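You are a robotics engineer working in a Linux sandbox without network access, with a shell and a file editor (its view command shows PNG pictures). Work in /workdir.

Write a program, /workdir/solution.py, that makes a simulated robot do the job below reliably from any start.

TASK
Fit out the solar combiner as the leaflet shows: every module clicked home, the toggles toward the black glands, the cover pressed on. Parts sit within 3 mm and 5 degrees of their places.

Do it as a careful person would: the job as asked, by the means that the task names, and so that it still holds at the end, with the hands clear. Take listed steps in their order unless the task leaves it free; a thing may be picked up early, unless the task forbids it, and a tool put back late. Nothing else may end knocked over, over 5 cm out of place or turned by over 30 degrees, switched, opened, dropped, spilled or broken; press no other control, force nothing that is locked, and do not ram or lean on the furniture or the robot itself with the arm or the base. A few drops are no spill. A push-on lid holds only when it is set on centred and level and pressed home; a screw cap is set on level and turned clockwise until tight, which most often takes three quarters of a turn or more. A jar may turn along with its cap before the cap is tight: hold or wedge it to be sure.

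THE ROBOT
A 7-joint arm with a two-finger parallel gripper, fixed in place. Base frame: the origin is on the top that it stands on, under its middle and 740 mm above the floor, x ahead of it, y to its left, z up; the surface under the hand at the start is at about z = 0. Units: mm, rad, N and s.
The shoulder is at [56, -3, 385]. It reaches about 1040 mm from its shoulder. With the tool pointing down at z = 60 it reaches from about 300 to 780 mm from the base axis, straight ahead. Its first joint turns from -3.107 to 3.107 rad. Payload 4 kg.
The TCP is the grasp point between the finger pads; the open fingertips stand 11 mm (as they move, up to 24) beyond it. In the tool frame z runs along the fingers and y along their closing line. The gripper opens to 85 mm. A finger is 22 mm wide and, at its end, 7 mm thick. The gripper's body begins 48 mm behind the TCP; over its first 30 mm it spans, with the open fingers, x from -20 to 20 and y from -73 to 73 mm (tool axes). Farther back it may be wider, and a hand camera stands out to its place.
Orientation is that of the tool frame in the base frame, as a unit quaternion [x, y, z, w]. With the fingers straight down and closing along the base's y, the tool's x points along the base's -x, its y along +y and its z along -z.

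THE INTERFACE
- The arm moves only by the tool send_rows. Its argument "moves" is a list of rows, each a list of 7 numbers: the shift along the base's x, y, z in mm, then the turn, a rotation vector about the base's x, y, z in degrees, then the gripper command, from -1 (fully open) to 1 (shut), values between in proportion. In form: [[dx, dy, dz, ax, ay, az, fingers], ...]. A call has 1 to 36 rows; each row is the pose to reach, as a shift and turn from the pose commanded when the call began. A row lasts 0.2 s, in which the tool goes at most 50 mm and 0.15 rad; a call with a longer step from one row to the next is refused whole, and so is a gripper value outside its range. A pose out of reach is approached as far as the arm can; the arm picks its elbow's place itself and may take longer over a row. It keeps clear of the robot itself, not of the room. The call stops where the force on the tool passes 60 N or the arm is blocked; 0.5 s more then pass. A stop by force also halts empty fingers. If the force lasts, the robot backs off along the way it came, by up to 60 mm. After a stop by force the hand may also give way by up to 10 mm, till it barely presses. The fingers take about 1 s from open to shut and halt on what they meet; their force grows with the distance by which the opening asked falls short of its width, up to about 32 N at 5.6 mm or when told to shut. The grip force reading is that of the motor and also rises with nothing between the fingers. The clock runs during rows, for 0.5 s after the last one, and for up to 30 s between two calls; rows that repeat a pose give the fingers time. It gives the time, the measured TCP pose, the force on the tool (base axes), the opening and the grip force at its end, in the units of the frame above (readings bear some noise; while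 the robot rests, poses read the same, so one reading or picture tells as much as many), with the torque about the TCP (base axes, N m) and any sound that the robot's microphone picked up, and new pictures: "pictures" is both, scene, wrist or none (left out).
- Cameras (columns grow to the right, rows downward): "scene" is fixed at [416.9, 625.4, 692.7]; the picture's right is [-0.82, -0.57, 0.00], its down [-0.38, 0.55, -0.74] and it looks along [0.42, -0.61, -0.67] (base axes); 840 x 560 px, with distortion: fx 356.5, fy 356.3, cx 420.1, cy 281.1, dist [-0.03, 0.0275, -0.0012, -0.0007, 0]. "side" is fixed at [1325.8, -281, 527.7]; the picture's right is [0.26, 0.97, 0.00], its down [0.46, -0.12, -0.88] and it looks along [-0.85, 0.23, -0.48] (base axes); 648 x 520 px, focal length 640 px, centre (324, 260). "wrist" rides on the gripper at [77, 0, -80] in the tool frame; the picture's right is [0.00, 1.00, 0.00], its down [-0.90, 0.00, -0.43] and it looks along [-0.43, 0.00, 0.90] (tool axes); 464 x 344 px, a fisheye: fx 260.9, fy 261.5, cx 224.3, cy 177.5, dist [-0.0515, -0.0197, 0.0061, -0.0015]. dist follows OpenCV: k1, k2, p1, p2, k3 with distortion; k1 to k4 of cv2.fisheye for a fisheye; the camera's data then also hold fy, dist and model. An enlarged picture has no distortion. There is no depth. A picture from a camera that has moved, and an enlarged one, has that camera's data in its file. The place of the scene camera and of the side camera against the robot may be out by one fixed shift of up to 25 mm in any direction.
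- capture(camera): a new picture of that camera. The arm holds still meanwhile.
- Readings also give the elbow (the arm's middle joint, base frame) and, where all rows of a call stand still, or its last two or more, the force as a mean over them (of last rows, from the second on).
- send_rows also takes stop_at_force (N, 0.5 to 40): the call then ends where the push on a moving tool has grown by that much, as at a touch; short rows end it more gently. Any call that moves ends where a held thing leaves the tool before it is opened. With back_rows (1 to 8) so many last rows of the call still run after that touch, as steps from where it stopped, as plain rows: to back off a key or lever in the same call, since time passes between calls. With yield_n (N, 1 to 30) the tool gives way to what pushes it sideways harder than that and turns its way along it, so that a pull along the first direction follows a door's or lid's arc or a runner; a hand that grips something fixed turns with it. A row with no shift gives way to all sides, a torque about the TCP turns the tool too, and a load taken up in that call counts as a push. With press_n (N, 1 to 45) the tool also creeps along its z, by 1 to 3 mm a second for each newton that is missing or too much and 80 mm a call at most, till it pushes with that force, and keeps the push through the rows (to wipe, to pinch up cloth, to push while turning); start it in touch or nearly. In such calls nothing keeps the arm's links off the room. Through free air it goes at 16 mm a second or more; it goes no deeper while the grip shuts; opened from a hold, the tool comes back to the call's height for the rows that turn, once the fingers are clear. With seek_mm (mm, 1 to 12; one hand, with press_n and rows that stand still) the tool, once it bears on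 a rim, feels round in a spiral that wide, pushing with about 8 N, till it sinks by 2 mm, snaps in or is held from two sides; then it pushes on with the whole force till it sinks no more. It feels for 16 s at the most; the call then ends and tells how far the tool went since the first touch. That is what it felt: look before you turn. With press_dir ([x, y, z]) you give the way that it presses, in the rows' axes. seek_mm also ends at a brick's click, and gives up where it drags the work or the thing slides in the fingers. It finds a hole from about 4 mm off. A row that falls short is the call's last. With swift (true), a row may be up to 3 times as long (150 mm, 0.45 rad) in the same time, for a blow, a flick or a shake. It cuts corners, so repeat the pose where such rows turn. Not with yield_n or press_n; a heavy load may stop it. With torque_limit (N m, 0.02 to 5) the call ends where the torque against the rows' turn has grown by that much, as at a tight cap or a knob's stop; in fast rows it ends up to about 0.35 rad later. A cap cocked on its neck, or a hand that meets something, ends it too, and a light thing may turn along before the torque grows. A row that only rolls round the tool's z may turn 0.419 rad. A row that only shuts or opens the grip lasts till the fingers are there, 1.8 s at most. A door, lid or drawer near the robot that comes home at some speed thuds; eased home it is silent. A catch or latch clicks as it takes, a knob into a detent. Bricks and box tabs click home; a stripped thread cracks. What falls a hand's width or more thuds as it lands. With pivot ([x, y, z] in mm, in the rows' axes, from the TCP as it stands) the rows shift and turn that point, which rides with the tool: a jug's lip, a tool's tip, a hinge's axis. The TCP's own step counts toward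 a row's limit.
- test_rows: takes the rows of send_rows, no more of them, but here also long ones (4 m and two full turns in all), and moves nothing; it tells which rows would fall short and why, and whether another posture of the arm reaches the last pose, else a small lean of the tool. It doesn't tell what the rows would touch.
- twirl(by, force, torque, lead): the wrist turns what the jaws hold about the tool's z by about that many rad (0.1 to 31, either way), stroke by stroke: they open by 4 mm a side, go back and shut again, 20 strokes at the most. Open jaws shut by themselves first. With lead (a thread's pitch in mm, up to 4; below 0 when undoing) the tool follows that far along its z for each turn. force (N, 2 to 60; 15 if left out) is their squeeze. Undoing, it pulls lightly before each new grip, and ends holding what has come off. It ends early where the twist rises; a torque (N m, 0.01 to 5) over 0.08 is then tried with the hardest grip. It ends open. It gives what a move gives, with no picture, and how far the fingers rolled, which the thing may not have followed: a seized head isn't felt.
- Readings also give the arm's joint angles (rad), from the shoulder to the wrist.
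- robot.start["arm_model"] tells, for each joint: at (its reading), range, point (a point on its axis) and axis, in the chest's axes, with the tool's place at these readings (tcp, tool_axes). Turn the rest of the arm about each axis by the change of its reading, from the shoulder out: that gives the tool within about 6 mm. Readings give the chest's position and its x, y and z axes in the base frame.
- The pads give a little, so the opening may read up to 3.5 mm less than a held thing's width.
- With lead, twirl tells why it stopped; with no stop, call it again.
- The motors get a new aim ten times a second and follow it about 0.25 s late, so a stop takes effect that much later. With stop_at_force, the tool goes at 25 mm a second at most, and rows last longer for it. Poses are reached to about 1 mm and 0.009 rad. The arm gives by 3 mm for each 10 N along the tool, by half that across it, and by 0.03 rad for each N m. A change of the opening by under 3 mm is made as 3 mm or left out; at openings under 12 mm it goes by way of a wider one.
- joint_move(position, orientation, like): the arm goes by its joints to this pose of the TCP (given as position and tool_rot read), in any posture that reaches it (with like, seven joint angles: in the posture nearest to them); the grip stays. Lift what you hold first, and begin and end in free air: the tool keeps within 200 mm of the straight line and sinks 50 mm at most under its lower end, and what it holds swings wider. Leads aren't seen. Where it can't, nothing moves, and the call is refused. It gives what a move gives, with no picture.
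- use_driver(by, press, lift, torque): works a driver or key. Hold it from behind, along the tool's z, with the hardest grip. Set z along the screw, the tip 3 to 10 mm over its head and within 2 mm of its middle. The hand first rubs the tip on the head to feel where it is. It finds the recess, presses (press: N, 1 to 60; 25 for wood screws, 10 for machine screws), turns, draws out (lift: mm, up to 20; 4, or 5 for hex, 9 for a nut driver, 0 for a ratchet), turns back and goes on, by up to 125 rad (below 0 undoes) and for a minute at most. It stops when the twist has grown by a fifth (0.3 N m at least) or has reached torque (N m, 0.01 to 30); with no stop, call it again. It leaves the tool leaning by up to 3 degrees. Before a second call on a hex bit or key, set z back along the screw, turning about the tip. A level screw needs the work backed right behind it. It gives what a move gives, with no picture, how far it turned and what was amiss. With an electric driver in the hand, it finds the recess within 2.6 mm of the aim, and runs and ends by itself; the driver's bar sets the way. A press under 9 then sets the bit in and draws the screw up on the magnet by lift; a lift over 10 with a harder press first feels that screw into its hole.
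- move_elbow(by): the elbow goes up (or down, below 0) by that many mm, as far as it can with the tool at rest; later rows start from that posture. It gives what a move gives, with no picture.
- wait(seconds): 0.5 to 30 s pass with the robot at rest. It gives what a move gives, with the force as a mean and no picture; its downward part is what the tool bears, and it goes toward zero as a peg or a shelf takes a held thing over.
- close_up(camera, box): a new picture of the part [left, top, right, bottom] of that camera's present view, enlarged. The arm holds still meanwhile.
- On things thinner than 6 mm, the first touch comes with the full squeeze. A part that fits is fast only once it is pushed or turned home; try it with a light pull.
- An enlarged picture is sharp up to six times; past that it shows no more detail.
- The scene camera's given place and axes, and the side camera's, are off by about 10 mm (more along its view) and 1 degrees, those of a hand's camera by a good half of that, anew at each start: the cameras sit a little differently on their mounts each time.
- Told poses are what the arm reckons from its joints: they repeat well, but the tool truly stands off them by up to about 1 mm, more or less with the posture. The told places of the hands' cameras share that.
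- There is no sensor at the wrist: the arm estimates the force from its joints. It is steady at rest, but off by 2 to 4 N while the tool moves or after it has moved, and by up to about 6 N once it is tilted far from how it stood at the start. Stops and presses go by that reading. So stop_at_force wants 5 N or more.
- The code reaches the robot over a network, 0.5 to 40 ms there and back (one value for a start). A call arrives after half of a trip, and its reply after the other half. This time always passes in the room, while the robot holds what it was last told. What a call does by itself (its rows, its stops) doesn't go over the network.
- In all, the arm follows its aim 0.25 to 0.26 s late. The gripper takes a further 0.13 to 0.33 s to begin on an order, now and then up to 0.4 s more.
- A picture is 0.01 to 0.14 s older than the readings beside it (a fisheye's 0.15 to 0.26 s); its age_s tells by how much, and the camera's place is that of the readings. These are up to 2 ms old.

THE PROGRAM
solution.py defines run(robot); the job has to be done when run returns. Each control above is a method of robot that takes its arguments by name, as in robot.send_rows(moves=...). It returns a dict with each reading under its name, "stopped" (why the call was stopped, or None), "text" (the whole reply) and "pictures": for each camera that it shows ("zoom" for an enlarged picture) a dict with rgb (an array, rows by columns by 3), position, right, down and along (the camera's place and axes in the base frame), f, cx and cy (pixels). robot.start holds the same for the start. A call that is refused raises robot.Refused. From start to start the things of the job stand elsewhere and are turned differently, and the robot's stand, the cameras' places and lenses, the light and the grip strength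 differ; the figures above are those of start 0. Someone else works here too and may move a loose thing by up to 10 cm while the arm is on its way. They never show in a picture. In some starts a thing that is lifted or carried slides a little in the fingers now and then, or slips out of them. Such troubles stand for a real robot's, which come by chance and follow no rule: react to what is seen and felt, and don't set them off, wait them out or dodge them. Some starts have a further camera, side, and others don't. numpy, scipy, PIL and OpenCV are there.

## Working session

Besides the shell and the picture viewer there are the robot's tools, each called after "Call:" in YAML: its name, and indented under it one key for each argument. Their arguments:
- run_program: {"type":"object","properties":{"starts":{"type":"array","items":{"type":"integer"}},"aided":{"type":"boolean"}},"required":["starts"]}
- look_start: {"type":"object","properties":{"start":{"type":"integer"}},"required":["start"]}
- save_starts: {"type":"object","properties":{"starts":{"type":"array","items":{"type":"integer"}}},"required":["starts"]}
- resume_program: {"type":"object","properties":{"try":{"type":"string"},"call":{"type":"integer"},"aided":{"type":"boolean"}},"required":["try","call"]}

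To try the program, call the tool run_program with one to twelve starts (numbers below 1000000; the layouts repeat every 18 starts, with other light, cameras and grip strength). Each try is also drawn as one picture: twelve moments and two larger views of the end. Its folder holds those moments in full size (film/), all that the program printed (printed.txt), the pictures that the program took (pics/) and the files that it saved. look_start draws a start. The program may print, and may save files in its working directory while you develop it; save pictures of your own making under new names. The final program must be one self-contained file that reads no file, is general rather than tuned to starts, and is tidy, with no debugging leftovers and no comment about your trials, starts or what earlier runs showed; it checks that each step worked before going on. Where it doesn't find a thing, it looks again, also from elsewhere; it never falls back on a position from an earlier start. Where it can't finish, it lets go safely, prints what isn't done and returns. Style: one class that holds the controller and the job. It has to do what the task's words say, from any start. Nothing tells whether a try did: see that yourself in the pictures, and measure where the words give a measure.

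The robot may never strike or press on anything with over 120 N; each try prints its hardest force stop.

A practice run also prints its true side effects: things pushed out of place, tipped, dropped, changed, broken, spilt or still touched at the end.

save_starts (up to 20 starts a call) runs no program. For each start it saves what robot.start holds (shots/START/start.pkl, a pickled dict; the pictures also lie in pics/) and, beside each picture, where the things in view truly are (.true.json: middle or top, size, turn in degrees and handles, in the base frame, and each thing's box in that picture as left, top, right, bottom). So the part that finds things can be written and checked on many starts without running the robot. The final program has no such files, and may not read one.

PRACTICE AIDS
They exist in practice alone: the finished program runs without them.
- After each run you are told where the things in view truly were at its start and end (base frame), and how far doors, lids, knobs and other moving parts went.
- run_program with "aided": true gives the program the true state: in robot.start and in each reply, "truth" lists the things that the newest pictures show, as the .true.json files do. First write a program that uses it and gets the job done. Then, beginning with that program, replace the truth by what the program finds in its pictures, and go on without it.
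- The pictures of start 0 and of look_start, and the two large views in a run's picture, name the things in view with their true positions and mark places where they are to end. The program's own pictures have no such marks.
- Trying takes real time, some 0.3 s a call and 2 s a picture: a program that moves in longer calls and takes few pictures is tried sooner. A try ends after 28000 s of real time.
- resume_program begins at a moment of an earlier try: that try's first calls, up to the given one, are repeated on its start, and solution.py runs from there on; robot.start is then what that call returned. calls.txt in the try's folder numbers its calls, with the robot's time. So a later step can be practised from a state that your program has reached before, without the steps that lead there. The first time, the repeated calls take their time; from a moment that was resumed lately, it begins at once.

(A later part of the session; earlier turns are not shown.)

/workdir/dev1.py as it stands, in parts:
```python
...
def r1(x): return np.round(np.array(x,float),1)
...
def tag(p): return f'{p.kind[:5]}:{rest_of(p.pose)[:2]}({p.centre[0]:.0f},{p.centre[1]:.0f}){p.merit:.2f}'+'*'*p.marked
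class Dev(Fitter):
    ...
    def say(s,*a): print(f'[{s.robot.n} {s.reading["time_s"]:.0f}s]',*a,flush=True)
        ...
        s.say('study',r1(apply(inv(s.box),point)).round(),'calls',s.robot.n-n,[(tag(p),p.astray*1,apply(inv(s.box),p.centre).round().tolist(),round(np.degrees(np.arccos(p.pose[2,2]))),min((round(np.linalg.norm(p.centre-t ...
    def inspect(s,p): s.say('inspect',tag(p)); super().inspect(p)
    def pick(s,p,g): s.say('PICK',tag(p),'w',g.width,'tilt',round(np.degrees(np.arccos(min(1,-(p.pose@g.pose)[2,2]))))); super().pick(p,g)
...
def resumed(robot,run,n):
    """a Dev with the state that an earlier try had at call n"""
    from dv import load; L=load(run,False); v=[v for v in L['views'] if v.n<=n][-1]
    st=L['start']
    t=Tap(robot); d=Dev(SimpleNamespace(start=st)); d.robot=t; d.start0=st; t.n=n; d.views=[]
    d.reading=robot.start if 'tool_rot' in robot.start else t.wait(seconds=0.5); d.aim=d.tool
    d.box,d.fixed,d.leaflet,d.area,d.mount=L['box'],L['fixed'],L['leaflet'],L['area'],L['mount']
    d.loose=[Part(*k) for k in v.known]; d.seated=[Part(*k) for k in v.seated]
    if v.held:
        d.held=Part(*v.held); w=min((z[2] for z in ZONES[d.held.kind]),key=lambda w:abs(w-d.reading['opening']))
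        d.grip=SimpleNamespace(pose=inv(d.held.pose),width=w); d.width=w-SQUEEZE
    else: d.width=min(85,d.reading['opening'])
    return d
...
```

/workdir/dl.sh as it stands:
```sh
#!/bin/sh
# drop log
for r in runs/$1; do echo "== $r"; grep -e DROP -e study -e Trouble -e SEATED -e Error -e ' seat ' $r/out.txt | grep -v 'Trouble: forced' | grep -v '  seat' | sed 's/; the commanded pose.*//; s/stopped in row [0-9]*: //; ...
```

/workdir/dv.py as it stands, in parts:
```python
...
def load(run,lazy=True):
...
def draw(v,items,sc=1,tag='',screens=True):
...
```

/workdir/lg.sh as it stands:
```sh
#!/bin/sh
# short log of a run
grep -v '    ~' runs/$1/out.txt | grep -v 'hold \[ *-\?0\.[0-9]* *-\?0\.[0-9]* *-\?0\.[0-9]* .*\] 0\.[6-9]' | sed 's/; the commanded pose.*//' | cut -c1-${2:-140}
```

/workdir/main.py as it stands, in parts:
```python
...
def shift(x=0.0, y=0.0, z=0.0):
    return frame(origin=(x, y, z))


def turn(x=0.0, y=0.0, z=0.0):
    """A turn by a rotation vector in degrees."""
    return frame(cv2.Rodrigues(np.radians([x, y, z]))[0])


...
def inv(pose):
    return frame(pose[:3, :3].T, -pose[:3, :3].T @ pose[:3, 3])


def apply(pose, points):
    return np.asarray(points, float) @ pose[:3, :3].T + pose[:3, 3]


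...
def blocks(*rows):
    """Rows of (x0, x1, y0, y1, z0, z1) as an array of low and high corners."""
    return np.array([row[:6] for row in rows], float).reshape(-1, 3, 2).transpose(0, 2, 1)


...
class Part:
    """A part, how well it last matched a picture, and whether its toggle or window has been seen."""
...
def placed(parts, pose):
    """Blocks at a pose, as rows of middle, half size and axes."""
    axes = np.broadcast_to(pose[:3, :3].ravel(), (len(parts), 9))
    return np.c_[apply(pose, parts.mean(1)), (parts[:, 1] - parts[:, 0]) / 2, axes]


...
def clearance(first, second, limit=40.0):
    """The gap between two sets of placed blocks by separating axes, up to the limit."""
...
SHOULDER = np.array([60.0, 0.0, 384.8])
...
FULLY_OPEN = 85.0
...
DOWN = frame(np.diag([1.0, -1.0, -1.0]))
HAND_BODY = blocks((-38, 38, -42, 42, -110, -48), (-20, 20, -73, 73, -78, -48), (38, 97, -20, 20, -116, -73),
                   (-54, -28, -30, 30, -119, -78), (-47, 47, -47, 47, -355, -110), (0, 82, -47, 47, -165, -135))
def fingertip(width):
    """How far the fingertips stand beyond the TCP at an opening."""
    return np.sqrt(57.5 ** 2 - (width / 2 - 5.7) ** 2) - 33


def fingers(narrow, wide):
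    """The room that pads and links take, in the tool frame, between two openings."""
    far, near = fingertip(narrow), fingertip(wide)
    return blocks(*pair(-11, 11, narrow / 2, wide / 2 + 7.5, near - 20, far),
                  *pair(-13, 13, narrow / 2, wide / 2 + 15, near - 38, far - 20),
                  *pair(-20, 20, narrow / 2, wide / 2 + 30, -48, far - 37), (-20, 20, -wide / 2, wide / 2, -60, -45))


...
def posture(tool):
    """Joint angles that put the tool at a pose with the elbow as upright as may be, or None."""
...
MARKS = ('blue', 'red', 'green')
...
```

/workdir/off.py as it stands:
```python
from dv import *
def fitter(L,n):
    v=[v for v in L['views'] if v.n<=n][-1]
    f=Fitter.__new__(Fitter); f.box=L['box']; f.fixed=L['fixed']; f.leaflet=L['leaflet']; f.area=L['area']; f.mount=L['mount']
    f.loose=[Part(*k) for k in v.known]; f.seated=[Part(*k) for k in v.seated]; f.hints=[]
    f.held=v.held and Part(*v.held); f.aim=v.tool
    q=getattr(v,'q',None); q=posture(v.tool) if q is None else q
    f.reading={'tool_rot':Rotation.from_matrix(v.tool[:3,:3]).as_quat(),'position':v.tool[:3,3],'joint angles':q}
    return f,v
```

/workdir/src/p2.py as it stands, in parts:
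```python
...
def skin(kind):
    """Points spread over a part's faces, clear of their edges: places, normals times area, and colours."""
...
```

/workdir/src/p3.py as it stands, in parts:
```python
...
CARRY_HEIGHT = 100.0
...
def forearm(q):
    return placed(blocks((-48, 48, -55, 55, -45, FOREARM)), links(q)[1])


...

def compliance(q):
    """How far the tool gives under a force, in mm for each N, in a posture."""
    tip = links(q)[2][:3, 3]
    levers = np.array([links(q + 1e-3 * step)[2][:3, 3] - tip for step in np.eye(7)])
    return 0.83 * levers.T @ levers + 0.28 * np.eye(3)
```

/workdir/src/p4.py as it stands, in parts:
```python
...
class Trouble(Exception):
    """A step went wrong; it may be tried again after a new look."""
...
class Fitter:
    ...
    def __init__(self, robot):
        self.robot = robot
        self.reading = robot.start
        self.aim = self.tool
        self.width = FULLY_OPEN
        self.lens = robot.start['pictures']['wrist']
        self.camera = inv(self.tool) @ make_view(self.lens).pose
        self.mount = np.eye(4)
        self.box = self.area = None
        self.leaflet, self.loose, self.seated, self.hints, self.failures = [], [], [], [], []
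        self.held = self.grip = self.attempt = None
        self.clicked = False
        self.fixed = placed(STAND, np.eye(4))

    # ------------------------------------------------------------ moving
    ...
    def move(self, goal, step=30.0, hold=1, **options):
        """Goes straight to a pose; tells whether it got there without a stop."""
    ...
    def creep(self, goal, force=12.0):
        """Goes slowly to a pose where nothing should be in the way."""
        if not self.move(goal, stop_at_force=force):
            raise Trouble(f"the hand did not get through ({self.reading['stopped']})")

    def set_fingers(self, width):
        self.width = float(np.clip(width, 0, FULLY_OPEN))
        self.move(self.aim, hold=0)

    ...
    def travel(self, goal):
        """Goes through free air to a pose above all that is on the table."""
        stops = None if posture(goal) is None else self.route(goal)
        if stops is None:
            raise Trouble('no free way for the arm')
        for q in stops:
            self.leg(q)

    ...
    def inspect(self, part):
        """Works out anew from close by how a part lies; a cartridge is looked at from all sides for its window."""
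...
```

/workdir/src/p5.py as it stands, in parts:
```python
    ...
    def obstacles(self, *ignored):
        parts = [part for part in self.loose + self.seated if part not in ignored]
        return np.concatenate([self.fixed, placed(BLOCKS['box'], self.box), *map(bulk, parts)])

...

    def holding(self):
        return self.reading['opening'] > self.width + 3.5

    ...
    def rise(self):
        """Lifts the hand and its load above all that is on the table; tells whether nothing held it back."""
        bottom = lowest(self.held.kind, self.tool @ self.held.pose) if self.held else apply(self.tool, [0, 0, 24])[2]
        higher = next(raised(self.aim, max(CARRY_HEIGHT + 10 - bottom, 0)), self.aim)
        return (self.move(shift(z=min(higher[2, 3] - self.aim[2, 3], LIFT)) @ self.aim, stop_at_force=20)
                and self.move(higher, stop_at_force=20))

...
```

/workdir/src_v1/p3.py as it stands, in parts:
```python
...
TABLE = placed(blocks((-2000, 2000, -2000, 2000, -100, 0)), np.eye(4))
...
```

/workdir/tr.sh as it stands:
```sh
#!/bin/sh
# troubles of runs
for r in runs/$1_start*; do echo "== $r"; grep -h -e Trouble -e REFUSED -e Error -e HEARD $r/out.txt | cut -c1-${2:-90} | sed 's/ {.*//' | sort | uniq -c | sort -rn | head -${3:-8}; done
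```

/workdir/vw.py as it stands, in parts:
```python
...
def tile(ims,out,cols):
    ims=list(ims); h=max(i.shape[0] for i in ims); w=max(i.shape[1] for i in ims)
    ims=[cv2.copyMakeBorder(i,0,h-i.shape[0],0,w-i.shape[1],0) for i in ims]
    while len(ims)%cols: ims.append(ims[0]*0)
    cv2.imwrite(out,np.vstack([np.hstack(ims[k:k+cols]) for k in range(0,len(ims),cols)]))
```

```bash
cd /workdir && python3 - <<'E'
def sub(s,a,b):
    assert s.count(a)==1,(s.count(a),a); return s.replace(a,b)
s=open('/workdir/src/p3.py').read()
s=sub(s,'''def compliance(q):''','''def drags(kind, pose, obstacles):
    """Where shut fingertips can start and end a short drag on top of a part; those toward more room first."""
    points = apply(pose, skin(kind)[0][~np.isin(skin(kind)[2], MARKS)])
    spot = points[np.argmax(points[:, 2] - 0.1 * np.linalg.norm(points - points.mean(0), axis=1))]
    ways = [apply(turn(z=angle), [15, 0, -3]) for angle in range(0, 360, 30)]
    column = blocks((-1, 1, -1, 1, 0, 60))
    ways.sort(key=lambda way: 0.3 * abs(np.linalg.norm((spot + way - SHOULDER)[:2]) - 520)
              - clearance(placed(column, shift(*spot + way)), obstacles, 200))
    for way, aside, yaw in itertools.product(ways, (0, -4, 4, -8, 8), range(0, 360, 15)):
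        start = shift(*spot) @ turn(z=yaw) @ DOWN @ shift(aside, 0, -fingertip(0))
        stops = shift(z=CARRY_HEIGHT + 10) @ start, shift(z=-2) @ start, shift(*way) @ start
        postures = [posture(stop) for stop in stops]
        if all(q is not None and abs(q - postures[0]).max() < 1 for q in postures) and all(
                clearance(np.r_[placed(np.r_[HAND_BODY, fingers(0, 0)], stop), forearm(q)], np.r_[TABLE, obstacles]) > 1.5
                for stop, q in zip(stops, postures)):
            yield start, stops[2]


def compliance(q):''')
open('/workdir/src/p3.py','w').write(s)
s=open('/workdir/src/p5.py').read()
s=sub(s,'''        self.failures = []
        for part in parts:
            self.inspect(part)
        raise Trouble(f'no way to take the {parts[0].kind}', tries=3)
''','''        if parts[0].inspected:
            self.nudge(parts[0])
        else:
            self.inspect(parts[0])
        raise Trouble(f'no way to take the {parts[0].kind} as it lay', tries=2)
''')
s=sub(s,'''    def holding(self):''','''    def nudge(self, part):
        """Drags a part that the fingers cannot get round a little, so that it may come to lie better."""
        self.loose.remove(part)
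        self.hints.append(part.centre)
        self.failures = []
        ways = (way for way in drags(part.kind, part.pose, self.obstacles())
                if not any(np.linalg.norm((way[1] - end)[:3, 3]) < 12 for end in self.dragged))
        start, end = next(ways, (None, None))
        if start is not None:
            self.dragged.append(end)
            self.travel(shift(z=CARRY_HEIGHT + 10) @ start)
            self.set_fingers(0)
            self.creep(shift(z=8) @ start)
            self.move(shift(z=-2) @ start, step=2, stop_at_force=5)
            self.move(end, step=3, stop_at_force=14)
            self.rise()
            self.set_fingers(FULLY_OPEN)

    def holding(self):''')
open('/workdir/src/p5.py','w').write(s)
s=open('/workdir/src/p4.py').read()
s=sub(s,"self.hints, self.failures = [], [], [], [], []","self.hints, self.failures, self.dragged = [], [], [], [], [], []")
open('/workdir/src/p4.py','w').write(s)
s=open('/workdir/dev1.py').read()
s=sub(s,"    def inspect(s,p):","    def nudge(s,p): n=len(s.dragged); s.say('nudge',tag(p)); super().nudge(p); s.say('NUDGE',[r1(apply(inv(s.box),e[:3,3])) for e in s.dragged[n:]])\n    def inspect(s,p):")
s=sub(s,"d.loose=[Part(*k) for k in v.known];","d.loose=[Part(*k) for k in v.known]; [setattr(p,'inspected',p.astray) for p in d.loose];")
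open('/workdir/dev1.py','w').write(s)
E
./build.sh; sed -i 's/-e DROP/-e DROP -e NUDGE/' dl.sh; cat > solution.py <<'E'
import sys; sys.path.insert(0,'/workdir')
import dev1
def run(robot): dev1.run(robot,('035_start56',1302))
E
grep -n '^ *130[0-4]\b' runs/035_start56/calls.txt | cut -c1-120
```

```text
1300:1300 2395.3 s joint_move
1301:1301 2396.3 s wait
1302:1302 2396.3 s close_up
1303:1303 2405.3 s joint_move
1304:1304 2406.4 s wait
```

Call:
resume_program:
  try: "035_start56"
  call: 1302
  aided: true

```text
start 56: the program ran to its end; ended at 5074 s after 1942 calls; force stops 0; side effects: none; picture: runs/036_start56/film.png
truly, at the start (base frame, mm): string breaker middle [578.0, 314.0, 36.0], turned -134.0 degrees; string breaker middle [658.0, 317.0, 36.0], turned -129.0 degrees; string breaker middle [708.0, 381.0, 36.0], turned -162.0 degrees; string breaker middle [573.0, 416.0, 36.0], turned -127.0 degrees; main isolator middle [555.0, 131.0, 18.0], turned 100.0 degrees; surge base middle [564.0, 517.0, 18.0], turned -130.0 degrees; surge cartridge middle [400.0, 477.0, 9.0], turned 106.0 degrees; surge cartridge middle [303.0, 268.0, 9.0], turned 161.0 degrees; end stop middle [394.0, 361.0, 5.0], turned -48.0 degrees; clear cover middle [321.0, -30.0, 39.0], turned -150.0 degrees
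truly, at the end (base frame, mm): string breaker middle [484.0, 265.0, 43.0], turned -135.0 degrees; string breaker middle [496.0, 277.0, 43.0], turned -135.0 degrees; string breaker middle [458.0, 239.0, 43.0], turned -135.0 degrees; string breaker middle [471.0, 252.0, 43.0], turned -135.0 degrees; main isolator middle [439.0, 220.0, 43.0], turned -135.0 degrees; surge base middle [414.0, 195.0, 30.0], turned 45.0 degrees; surge cartridge middle [407.0, 188.0, 59.0], turned -135.0 degrees; surge cartridge middle [419.0, 200.0, 51.0], turned 45.0 degrees; end stop middle [397.0, 178.0, 24.0], turned -135.0 degrees; clear cover middle [524.0, 474.0, 39.0], turned -120.0 degrees
done seated 9 picks 27 troubles 26 cpu 215 wall 1298
```

```bash
cd /workdir && ./lg.sh 036_start56 150 | head -60; ./tr.sh 036
```

```text
[1302 2392s] nudge end s:up(396,172)0.77
[1310 2419s] NUDGE [array([86.6,  1.1, 66.1])]
Trouble: no way to take the end stop as it lay.
[1316 2425s]   UNSEEN surge cartridge [407.0, 187.0, 59.0] box [59.  2. 59.] tilt 42 [29.0, 90.0]
[1316 2425s]   UNSEEN end stop [413.0, 158.0, 25.0] box [76. 27. 25.] tilt 11 [5.0, 46.0]
[1340 2465s] study [78.  5. 25.] calls 27 [('end s:up(411,158)0.83', (1), [77.0, 26.0, 25.0], 10, (1.8))]
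[1340 2465s] PICK end s:up(411,158)0.83 w 45 tilt 10
Trouble: the fingers did not close on the end stop as they should.
[1352 2505s]    stop stopped in row 1: the held thing left the tool
[1358 2513s]   UNSEEN end stop [415.0, 156.0, 25.0] box [76. 30. 25.] tilt 11 [5.0, 46.0]
[1382 2543s] study [77. 26. 24.] calls 27 [('end s:up(413,157)0.83', (1), [76.0, 28.0, 24.0], 10, (2.2))]
[1382 2543s] PICK end s:up(413,157)0.83 w 45 tilt 10
[1396 2584s] put_down upright
[1404 2597s]    stop stopped in row 10: the force on the tool changed by as much as was asked
[1409 2605s] PICK end s:up(310,416)0.90 w 45 tilt 0
[1423 2633s] push_home
[1426 2636s]   hold [ 0.3  0.1 -2.4 -0.  -0.  -0.1] 0.86 open 44.6
[1443 2660s]   seat [ 0.3  0.2 -0.   0.   0.  -0. ] 0.86 calls 3 [([0.3, 1.8, 0.4], 0)]
[1443 2660s] SEATED end stop
[1443 2660s] inspect cover:up(503,497)0.94
[1446 2665s] PICK cover:up(501,496)0.86 w 14 tilt 0
[1460 2691s]   hold [-0.   0.2  0.3  0.   0.   0. ] 0.53 open 14.0
[1460 2691s] push_home
[1466 2701s]   hold [0. 0. 0. 0. 0. 0.] 0.58 open 14.0
[1482 2718s]   hold [0. 0. 0. 0. 0. 0.] 0.58 open 14.0
Trouble: the cover did not click home.
[1530 2769s]   hold [0. 0. 0. 0. 0. 0.] 0.58 open 14.0
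[1530 2769s] put_down upright
[1537 2779s]   hold [0. 0. 0. 0. 0. 0.] 0.56 open 14.0
[1543 2792s] PICK cover:up(479,517)0.85 w 14 tilt 0
[1557 2814s]   hold [-0.3  0.2  0.2  0.1  0.1  0. ] 0.5 open 14.0
[1557 2814s] push_home
[1560 2818s]   hold [0. 0. 0. 0. 0. 0.] 0.55 open 14.0
[1563 2823s]   hold [0. 0. 0. 0. 0. 0.] 0.58 open 14.0
[1570 2830s]   hold [  0.5   0.3 -17.6   0.2  -0.    0. ] 0.6 open 14.0
Trouble: the cover has moved in the fingers.
[1575 2837s]   hold [0. 0. 0. 0. 0. 0.] 0.52 open 14.0
[1575 2837s] put_down upright
[1578 2841s]   hold [0. 0. 0. 0. 0. 0.] 0.45 open 14.0
[1582 2848s]   hold [0. 0. 0. 0. 0. 0.] 0.43 open 14.0
[1588 2860s] PICK cover:up(479,517)0.86 w 14 tilt 0
[1602 2882s]   hold [-0.5  0.2  0.1 -0.   0.2  0. ] 0.51 open 14.0
[1602 2882s] push_home
[1605 2887s]   hold [0. 0. 0. 0. 0. 0.] 0.54 open 14.0
[1608 2892s]   hold [0. 0. 0. 0. 0. 0.] 0.58 open 14.0
[1624 2908s]   hold [0. 0. 0. 0. 0. 0.] 0.52 open 14.0
[1640 2926s]   hold [0. 0. 0. 0. 0. 0.] 0.48 open 14.0
[1656 2942s]   hold [0. 0. 0. 0. 0. 0.] 0.55 open 14.0
Trouble: the cover did not click home.
[1691 2981s]   hold [0. 0. 0. 0. 0. 0.] 0.55 open 14.0
[1691 2981s] put_down upright
[1694 2986s]   hold [0. 0. 0. 0. 0. 0.] 0.51 open 14.0
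[1698 2992s]   hold [0. 0. 0. 0. 0. 0.] 0.53 open 14.0
[1699 2995s]    stop stopped in row 10: the force on the tool changed by as much as was asked
[1704 3005s] PICK cover:up(479,519)0.88 w 14 tilt 0
[1718 3027s]   hold [-0.2  0.3  0.3  0.   0.   0. ] 0.47 open 14.0
[1718 3027s] push_home
[1721 3031s]   hold [0. 0. 0. 0. 0. 0.] 0.48 open 14.0
[1724 3036s]   hold [0. 0. 0. 0. 0. 0.] 0.52 open 14.0
[1740 3053s]   hold [0. 0. 0. 0. 0. 0.] 0.53 open 14.0
== runs/036_start56
     13 Trouble: the cover did not click home.
      6 Trouble: the cover has moved in the fingers.
      3 Trouble: the arm did not get there (the held thing left the tool; the commanded pose is no
      2    HEARD joint_move thud
      1 Trouble: the hand did not get through (stopped in row 3: the held thing left the tool; the
      1 Trouble: the hand did not get through (stopped in row 2: the held thing left the tool; the
      1 Trouble: the fingers did not close on the end stop as they should.
      1 Trouble: no way to take the end stop as it lay.
```

```bash
cd /workdir && sed -n '1302,1316p' runs/036_start56/calls.txt | cut -c1-200; ls runs/036_start56; python3 - <<'E'
from off import *
L=load('036_start56'); V=L['views']; print([v.n for v in V[:6]])
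L0=load('035_start56'); v0=[v for v in L0['views'] if v.n<=1302][-7]
f,_=fitter(L0,1302); p=[p for p in f.loose if p.kind=='end stop'][0]; f.loose.remove(p)
print((inv(f.box)@p.pose).round(2))
s,e=next(drags(p.kind,p.pose,f.obstacles())); print((inv(f.box)@s).round(2),(inv(f.box)@e)[:3,3])
print(fingers(0,0))
tile([draw(v,[]) for v in (v0,V[0],V[1],V[2])],'v/a.png',4)
E
```

```text
1302 2392.0 s close_up
1303 2403.2 s joint_move
1304 2404.5 s send_rows
1305 2409.3 s send_rows
1306 2411.0 s send_rows
1307 2412.9 s send_rows
1308 2415.6 s send_rows
1309 2417.1 s send_rows
1310 2419.2 s send_rows
1311 2420.5 s send_rows
1312 2421.5 s send_rows
1313 2422.4 s send_rows
1314 2424.3 s joint_move
1315 2425.3 s wait
1316 2425.3 s close_up
calls.txt
film
film.png
log.pkl
out.txt
pics
printed.txt
solution.py
start.pkl
[1316, 1319, 1322, 1325, 1328, 1331]
[[-0.99 -0.12  0.   77.87]
 [ 0.12 -0.98  0.16  2.71]
 [-0.02  0.15  0.99  8.94]
 [ 0.    0.    0.    1.  ]]
[[ -1.     0.    -0.    82.68]
 [  0.     1.     0.   -13.34]
 [  0.     0.    -1.    69.09]
 [  0.     0.     0.     1.  ]] [86.59  1.14 66.09]
[[[-11.     0.     4.22]
  [ 11.     7.5   24.22]]

 [[-11.    -7.5    4.22]
  [ 11.    -0.    24.22]]

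 [[-13.     0.   -13.78]
  [ 13.    15.     4.22]]

 [[-13.   -15.   -13.78]
  [ 13.    -0.     4.22]]

 [[-20.     0.   -48.  ]
  [ 20.    30.   -12.78]]

 [[-20.   -30.   -48.  ]
  [ 20.    -0.   -12.78]]

 [[-20.     0.   -60.  ]
  [ 20.     0.   -45.  ]]]
```

View /workdir/v/a.png

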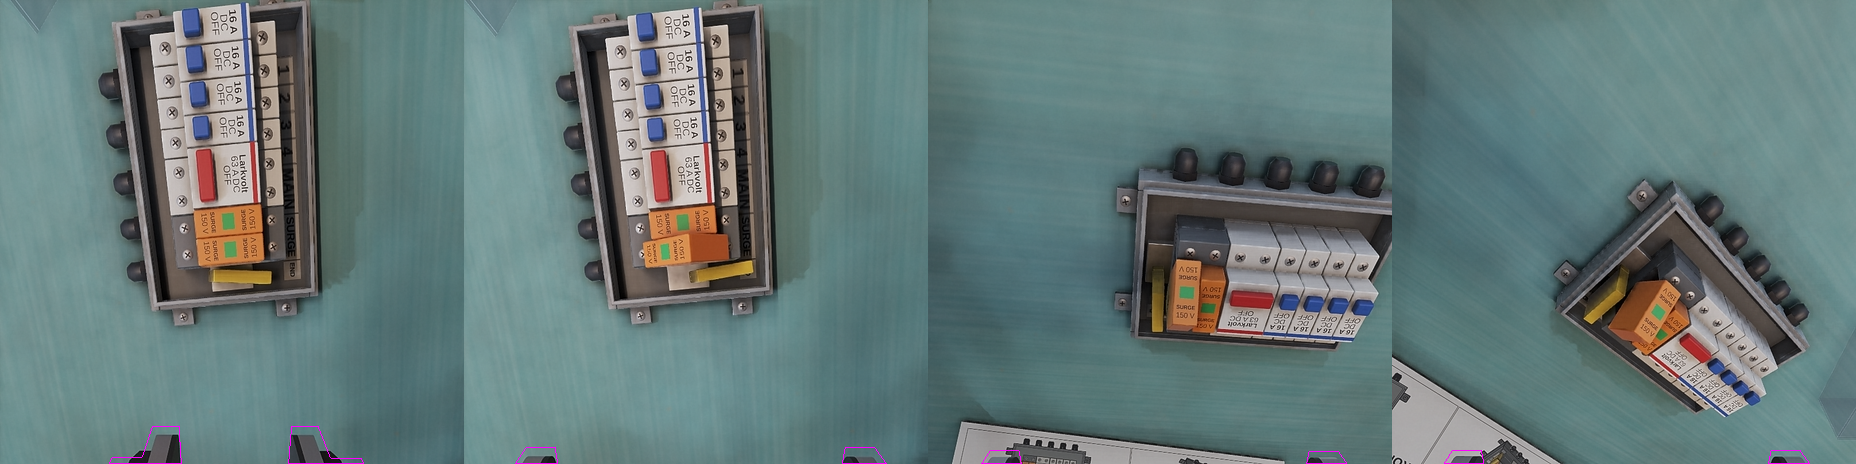

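```bash
cd /workdir && wc -l src/*.py && cat build.sh && cat src/p1.py
```

```text
  279 src/p1.py
  612 src/p2.py
  205 src/p3.py
  303 src/p4.py
  392 src/p5.py
 1791 total
#!/bin/sh
cat src/p[0-9].py > main.py
"""Fits out the solar combiner: breakers, isolator, surge base, cartridges, end stop and cover.

Lengths are in mm and forces in N. A pose is a 4x4 matrix, in the robot's base frame unless said
otherwise. The frame of the box, and of each part as it sits in the box, has x along the rail
toward the end stop, y away from the glands and z up, from the middle of its underside.
"""
import itertools
from collections import Counter
from contextlib import suppress
from dataclasses import dataclass
from functools import lru_cache
from types import SimpleNamespace

import cv2
import numpy as np
from scipy.fft import irfft2, next_fast_len, rfft2
from scipy.ndimage import uniform_filter
from scipy.optimize import least_squares
from scipy.spatial.transform import Rotation

UP = np.array([0.0, 0.0, 1.0])


# ---------------------------------------------------------------- poses

def frame(axes=np.eye(3), origin=(0, 0, 0)):
    pose = np.eye(4)
    pose[:3, :3], pose[:3, 3] = axes, origin
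    return pose


def shift(x=0.0, y=0.0, z=0.0):
    return frame(origin=(x, y, z))


def turn(x=0.0, y=0.0, z=0.0):
    """A turn by a rotation vector in degrees."""
    return frame(cv2.Rodrigues(np.radians([x, y, z]))[0])


def about_z(angle):
    c, s = np.cos(angle), np.sin(angle)
    return np.array([[c, -s, 0], [s, c, 0], [0, 0, 1]])


def about_y(angle):
    c, s = np.cos(angle), np.sin(angle)
    return np.array([[c, 0, s], [0, 1, 0], [-s, 0, c]])


def twist(values):
    """A pose from a shift and a rotation vector in degrees."""
    return shift(*values[:3]) @ turn(*values[3:])


def inv(pose):
    return frame(pose[:3, :3].T, -pose[:3, :3].T @ pose[:3, 3])


def apply(pose, points):
    return np.asarray(points, float) @ pose[:3, :3].T + pose[:3, 3]


def rotvec(axes):
    return Rotation.from_matrix(axes).as_rotvec(degrees=True)


def near(first, second, distance, angle):
    """Whether two poses differ by less than a distance and an angle in degrees."""
    return bool(np.linalg.norm(first[:3, 3] - second[:3, 3]) < distance
                and np.sum(first[:3, :3] * second[:3, :3]) > 1 + 2 * np.cos(np.radians(angle)))


def unit(vector):
    return vector / np.linalg.norm(vector, axis=-1, keepdims=True)


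def wrap(angle):
    return (angle + np.pi) % (2 * np.pi) - np.pi


def heading(vector):
    return np.degrees(np.arctan2(vector[1], vector[0]))


# ---------------------------------------------------------------- shapes

def blocks(*rows):
    """Rows of (x0, x1, y0, y1, z0, z1) as an array of low and high corners."""
    return np.array([row[:6] for row in rows], float).reshape(-1, 3, 2).transpose(0, 2, 1)


def pair(x0, x1, y0, y1, *rest):
    return [(x0, x1, y0, y1, *rest), (x0, x1, -y1, -y0, *rest)]


def module(half, toggle, colour):
    return [*pair(-half, half, 17.85, 40, 0, 5, 'white'), (-half, half, -40, 40, 5, 44, 'white'),
            (-half, half, -22.5, 22.5, 44, 64, 'white'), (-toggle, toggle, -17, -7, 64, 70.7, colour)]


SHAPES = {
    'box': [(-98, 98, -68, 68, 0, 5.1, 'case'), *pair(-98, 98, 61.1, 68, 5.1, 25.2, 'case'),
            (91.1, 98, -61.1, 61.1, 5.1, 25.2, 'case'), (-98, -91.1, -61.1, 61.1, 5.1, 25.2, 'case'),
            *pair(-94.3, 94.3, 61.1, 64.2, 25.2, 31.5, 'case'),
            (91.1, 94.3, -61.1, 61.1, 25.2, 31.5, 'case'), (-94.3, -91.1, -61.1, 61.1, 25.2, 31.5, 'case'),
            (-76.2, 87.7, -17.2, 17.2, 5.1, 11.9, 'case'), (-75.3, 84.05, 44, 58.15, 5.1, 5.2, 'label'),
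            *pair(98, 113.9, 36.3, 53.8, 0, 3.4, 'case'), *pair(-113.9, -98, 36.3, 53.8, 0, 3.4, 'case'),
            (-84.8, -76.2, -22.3, 22.3, 5.1, 39.7, 'black'),
            *[(x - 8, x + 8, -85, -68, 5, 21, 'gland') for x in (-66, -33, 0, 33, 66)]],
    'breaker': module(8.8, 5.7, 'blue'),
    'isolator': module(17.8, 14.1, 'red'),
    'surge base': [*pair(-17.8, 17.8, 17.85, 40, 0, 5, 'slate'), (-17.8, 17.8, -40, 40, 5, 22, 'slate'),
                   *pair(-17.8, 17.8, 23, 40, 22, 44, 'slate')],
    'cartridge': [(-8.85, 8.85, -22.5, 22.5, 0, 42, 'orange'), (-5, 5, -4, 4, 42, 42.1, 'green')],
    'end stop': [*pair(-4.5, 4.5, 17.8, 22.5, 0, 5, 'yellow'), (-4.5, 4.5, -22.5, 22.5, 5, 33, 'yellow')],
    'cover': [(-98, 98, -68, 68, 0, 63, 'glass'), (-25, 25, -7, 7, 63, 77, 'handle')],
    'leaflet foot': [(-250, 250, -50, 50, -1, 0, 'table'), (-210, 210, 0, 50, 0, 1, 'white')],
}
BLOCKS = {kind: blocks(*rows) for kind, rows in SHAPES.items()}
COLOURS = {kind: np.array([row[6] for row in rows]) for kind, rows in SHAPES.items()}
CORNERS = np.array(list(itertools.product((0, 1), repeat=3)))
RESTS = {'upright': turn(), 'left': turn(y=-90), 'right': turn(y=90),
         'front': turn(x=-90), 'back': turn(x=90), 'over': turn(x=180)}

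ONE_WAY_ROUND = ('breaker', 'isolator')
QUARTER_TURNS = Rotation.create_group('O').as_matrix()


@dataclass(eq=False)
class Part:
    """A part, how well it last matched a picture, and whether its toggle or window has been seen."""
    kind: str
    pose: np.ndarray
    merit: float = 1.0
    marked: bool = False
    inspected: bool = False

    @property
    def centre(self):
        return apply(self.pose, middle(self.kind))

    @property
    def astray(self):
        """Whether it leans, or lies on something other than the table."""
        return abs(self.pose[2, :3]).max() < np.cos(np.radians(3)) or lowest(self.kind, self.pose) > 3


def opaque(kind):
    return BLOCKS[kind][COLOURS[kind] != 'glass']


def corners(parts):
    return parts[:, None, 0] + CORNERS * (parts[:, None, 1] - parts[:, None, 0])


@lru_cache(maxsize=None)
def middle(kind):
    return (BLOCKS[kind][:, 0].min(0) + BLOCKS[kind][:, 1].max(0)) / 2


def lowest(kind, pose):
    return apply(pose, corners(BLOCKS[kind]))[..., 2].min()


@lru_cache(maxsize=None)
def height(kind, rest):
    """How high the middle of a part is in a rest."""
    return -lowest(kind, RESTS[rest] @ shift(*-middle(kind)))


def resting(kind, rest, yaw, spot):
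    """The pose of a part that rests on the table with its middle over the spot."""
    return frame(about_z(np.radians(yaw)), (spot[0], spot[1], height(kind, rest))) @ RESTS[rest] @ shift(*-middle(kind))


def rest_of(pose):
    return max(RESTS, key=lambda rest: RESTS[rest][2, :3] @ pose[2, :3])


def alike(kind, pose):
    """The poses in which a part looks and fits the same."""
    return [pose] if kind in ONE_WAY_ROUND else [pose, pose @ turn(z=180)]


def placed(parts, pose):
    """Blocks at a pose, as rows of middle, half size and axes."""
    axes = np.broadcast_to(pose[:3, :3].ravel(), (len(parts), 9))
    return np.c_[apply(pose, parts.mean(1)), (parts[:, 1] - parts[:, 0]) / 2, axes]


TABLE = placed(blocks((-2000, 2000, -2000, 2000, -100, 0)), np.eye(4))


def inside(points, parts):
    return ((points[..., None, :] > parts[:, 0]) & (points[..., None, :] < parts[:, 1])).all(-1).any(-1)


def clearance(first, second, limit=40.0):
    """The gap between two sets of placed blocks by separating axes, up to the limit."""
    axes = second[:, 6:].reshape(-1, 3, 3)
    offset = first[:, None, :3] - second[None, :, :3]
    outside = np.maximum(abs(np.einsum('abi,bij->abj', offset, axes)) - second[None, :, 3:6], 0)
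    i, j = np.nonzero(np.linalg.norm(outside, axis=2) - np.linalg.norm(first[:, None, 3:6], axis=2) < limit)
    if len(i) == 0:
        return limit
    a, b = first[i, 6:].reshape(-1, 3, 3).transpose(0, 2, 1), axes[j].transpose(0, 2, 1)
    tests = np.concatenate([a, b, np.cross(a[:, :, None], b[:, None]).reshape(-1, 9, 3)], axis=1)
    gaps = (abs(tests @ offset[i, j][..., None]) - abs(tests @ a.transpose(0, 2, 1)) @ first[i, 3:6, None]
            - abs(tests @ b.transpose(0, 2, 1)) @ second[j, 3:6, None])[..., 0]
    size = np.linalg.norm(tests, axis=2)
    return min(limit, np.where(size > 0.01, gaps / np.maximum(size, 0.01), -np.inf).max(1).min())


# ---------------------------------------------------------------- the robot

SHOULDER = np.array([60.0, 0.0, 384.8])
UPPER_ARM, FOREARM, HAND = 420.8, 314.3, 309.5
JOINT_LIMITS = np.array([2.9, 2.1, 2.9, 2.48, 2.6, 1.98, 2.9])
FULLY_OPEN = 85.0
STAND = blocks((-105, 121, -133, 216, 69, 101), (-110, 115, -100, 100, 0, 69), (-105, -30, 130, 205, 101, 1200),
               *[(10, 110, -50, 50, z, z + 85) for z in range(101, 440, 85)])
DOWN = frame(np.diag([1.0, -1.0, -1.0]))
HAND_BODY = blocks((-38, 38, -42, 42, -110, -48), (-20, 20, -73, 73, -78, -48), (38, 97, -20, 20, -116, -73),
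                   (-54, -28, -30, 30, -119, -78), (-47, 47, -47, 47, -355, -110), (0, 82, -47, 47, -165, -135))


def fingertip(width):
    """How far the fingertips stand beyond the TCP at an opening."""
    return np.sqrt(57.5 ** 2 - (width / 2 - 5.7) ** 2) - 33


def fingers(narrow, wide):
    """The room that pads and links take, in the tool frame, between two openings."""
    far, near = fingertip(narrow), fingertip(wide)
    return blocks(*pair(-11, 11, narrow / 2, wide / 2 + 7.5, near - 20, far),
                  *pair(-13, 13, narrow / 2, wide / 2 + 15, near - 38, far - 20),
                  *pair(-20, 20, narrow / 2, wide / 2 + 30, -48, far - 37), (-20, 20, -wide / 2, wide / 2, -60, -45))


def links(q):
    """Poses of the upper arm (at the shoulder), the forearm (at the elbow) and the tool."""
    upper = about_z(q[0]) @ about_y(q[1])
    fore = upper @ about_z(-q[2]) @ about_y(q[3])
    tool = fore @ about_z(-q[4]) @ about_y(q[5]) @ about_z(np.pi - q[6])
    elbow = SHOULDER + UPPER_ARM * upper[:, 2]
    return (frame(upper, SHOULDER), frame(fore, elbow),
            frame(tool, elbow + FOREARM * fore[:, 2] + HAND * tool[:, 2]))


def posture(tool):
    """Joint angles that put the tool at a pose with the elbow as upright as may be, or None."""
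    reach = tool[:3, 3] - HAND * tool[:3, 2] - SHOULDER
    length = np.linalg.norm(reach)
    if not 255 < length < 730:
        return None
    along = reach / length
    up = unit(UP - along * along[2])
    side = unit(np.array([along[1], -along[0], 0]))
    flat = np.arctan(tool[:3, 2] @ side / (tool[:3, 2] @ up + 1e-9))
    foot = (UPPER_ARM ** 2 - FOREARM ** 2 + length ** 2) / (2 * length)
    for swivel in (0, np.clip(flat, -0.3, 0.3), 0.3, -0.3, 0.6, -0.6):
        elbow = foot * along + np.sqrt(UPPER_ARM ** 2 - foot ** 2) * (up * np.cos(swivel) + side * np.sin(swivel))
        q1, q2 = np.arctan2(elbow[1], elbow[0]), np.arccos(elbow[2] / UPPER_ARM)
        if elbow[:2] @ reach[:2] < 0:
            q1, q2 = wrap(q1 + np.pi), -q2
        upper = about_z(q1) @ about_y(q2)
        fore = upper.T @ (reach - elbow) / FOREARM
        q3, q4 = -np.arctan2(fore[1], fore[0]), np.arccos(min(fore[2], 1))
        hand = (upper @ about_z(-q3) @ about_y(q4)).T @ tool[:3, :3]
        q5, q6 = -np.arctan2(hand[1, 2], hand[0, 2]), np.arccos(min(hand[2, 2], 1))
        q7 = np.pi - np.arctan2(hand[2, 1], -hand[2, 0])
        if abs(q5) > 2:
            q5, q6, q7 = q5 + np.pi, -q6, q7 + np.pi
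        q = wrap(np.array([q1, q2, q3, q4, q5, q6, q7]))
        if (abs(q) < JOINT_LIMITS).all() and (abs(q6) > 0.2 or swivel == flat):
            return q
    return None
```

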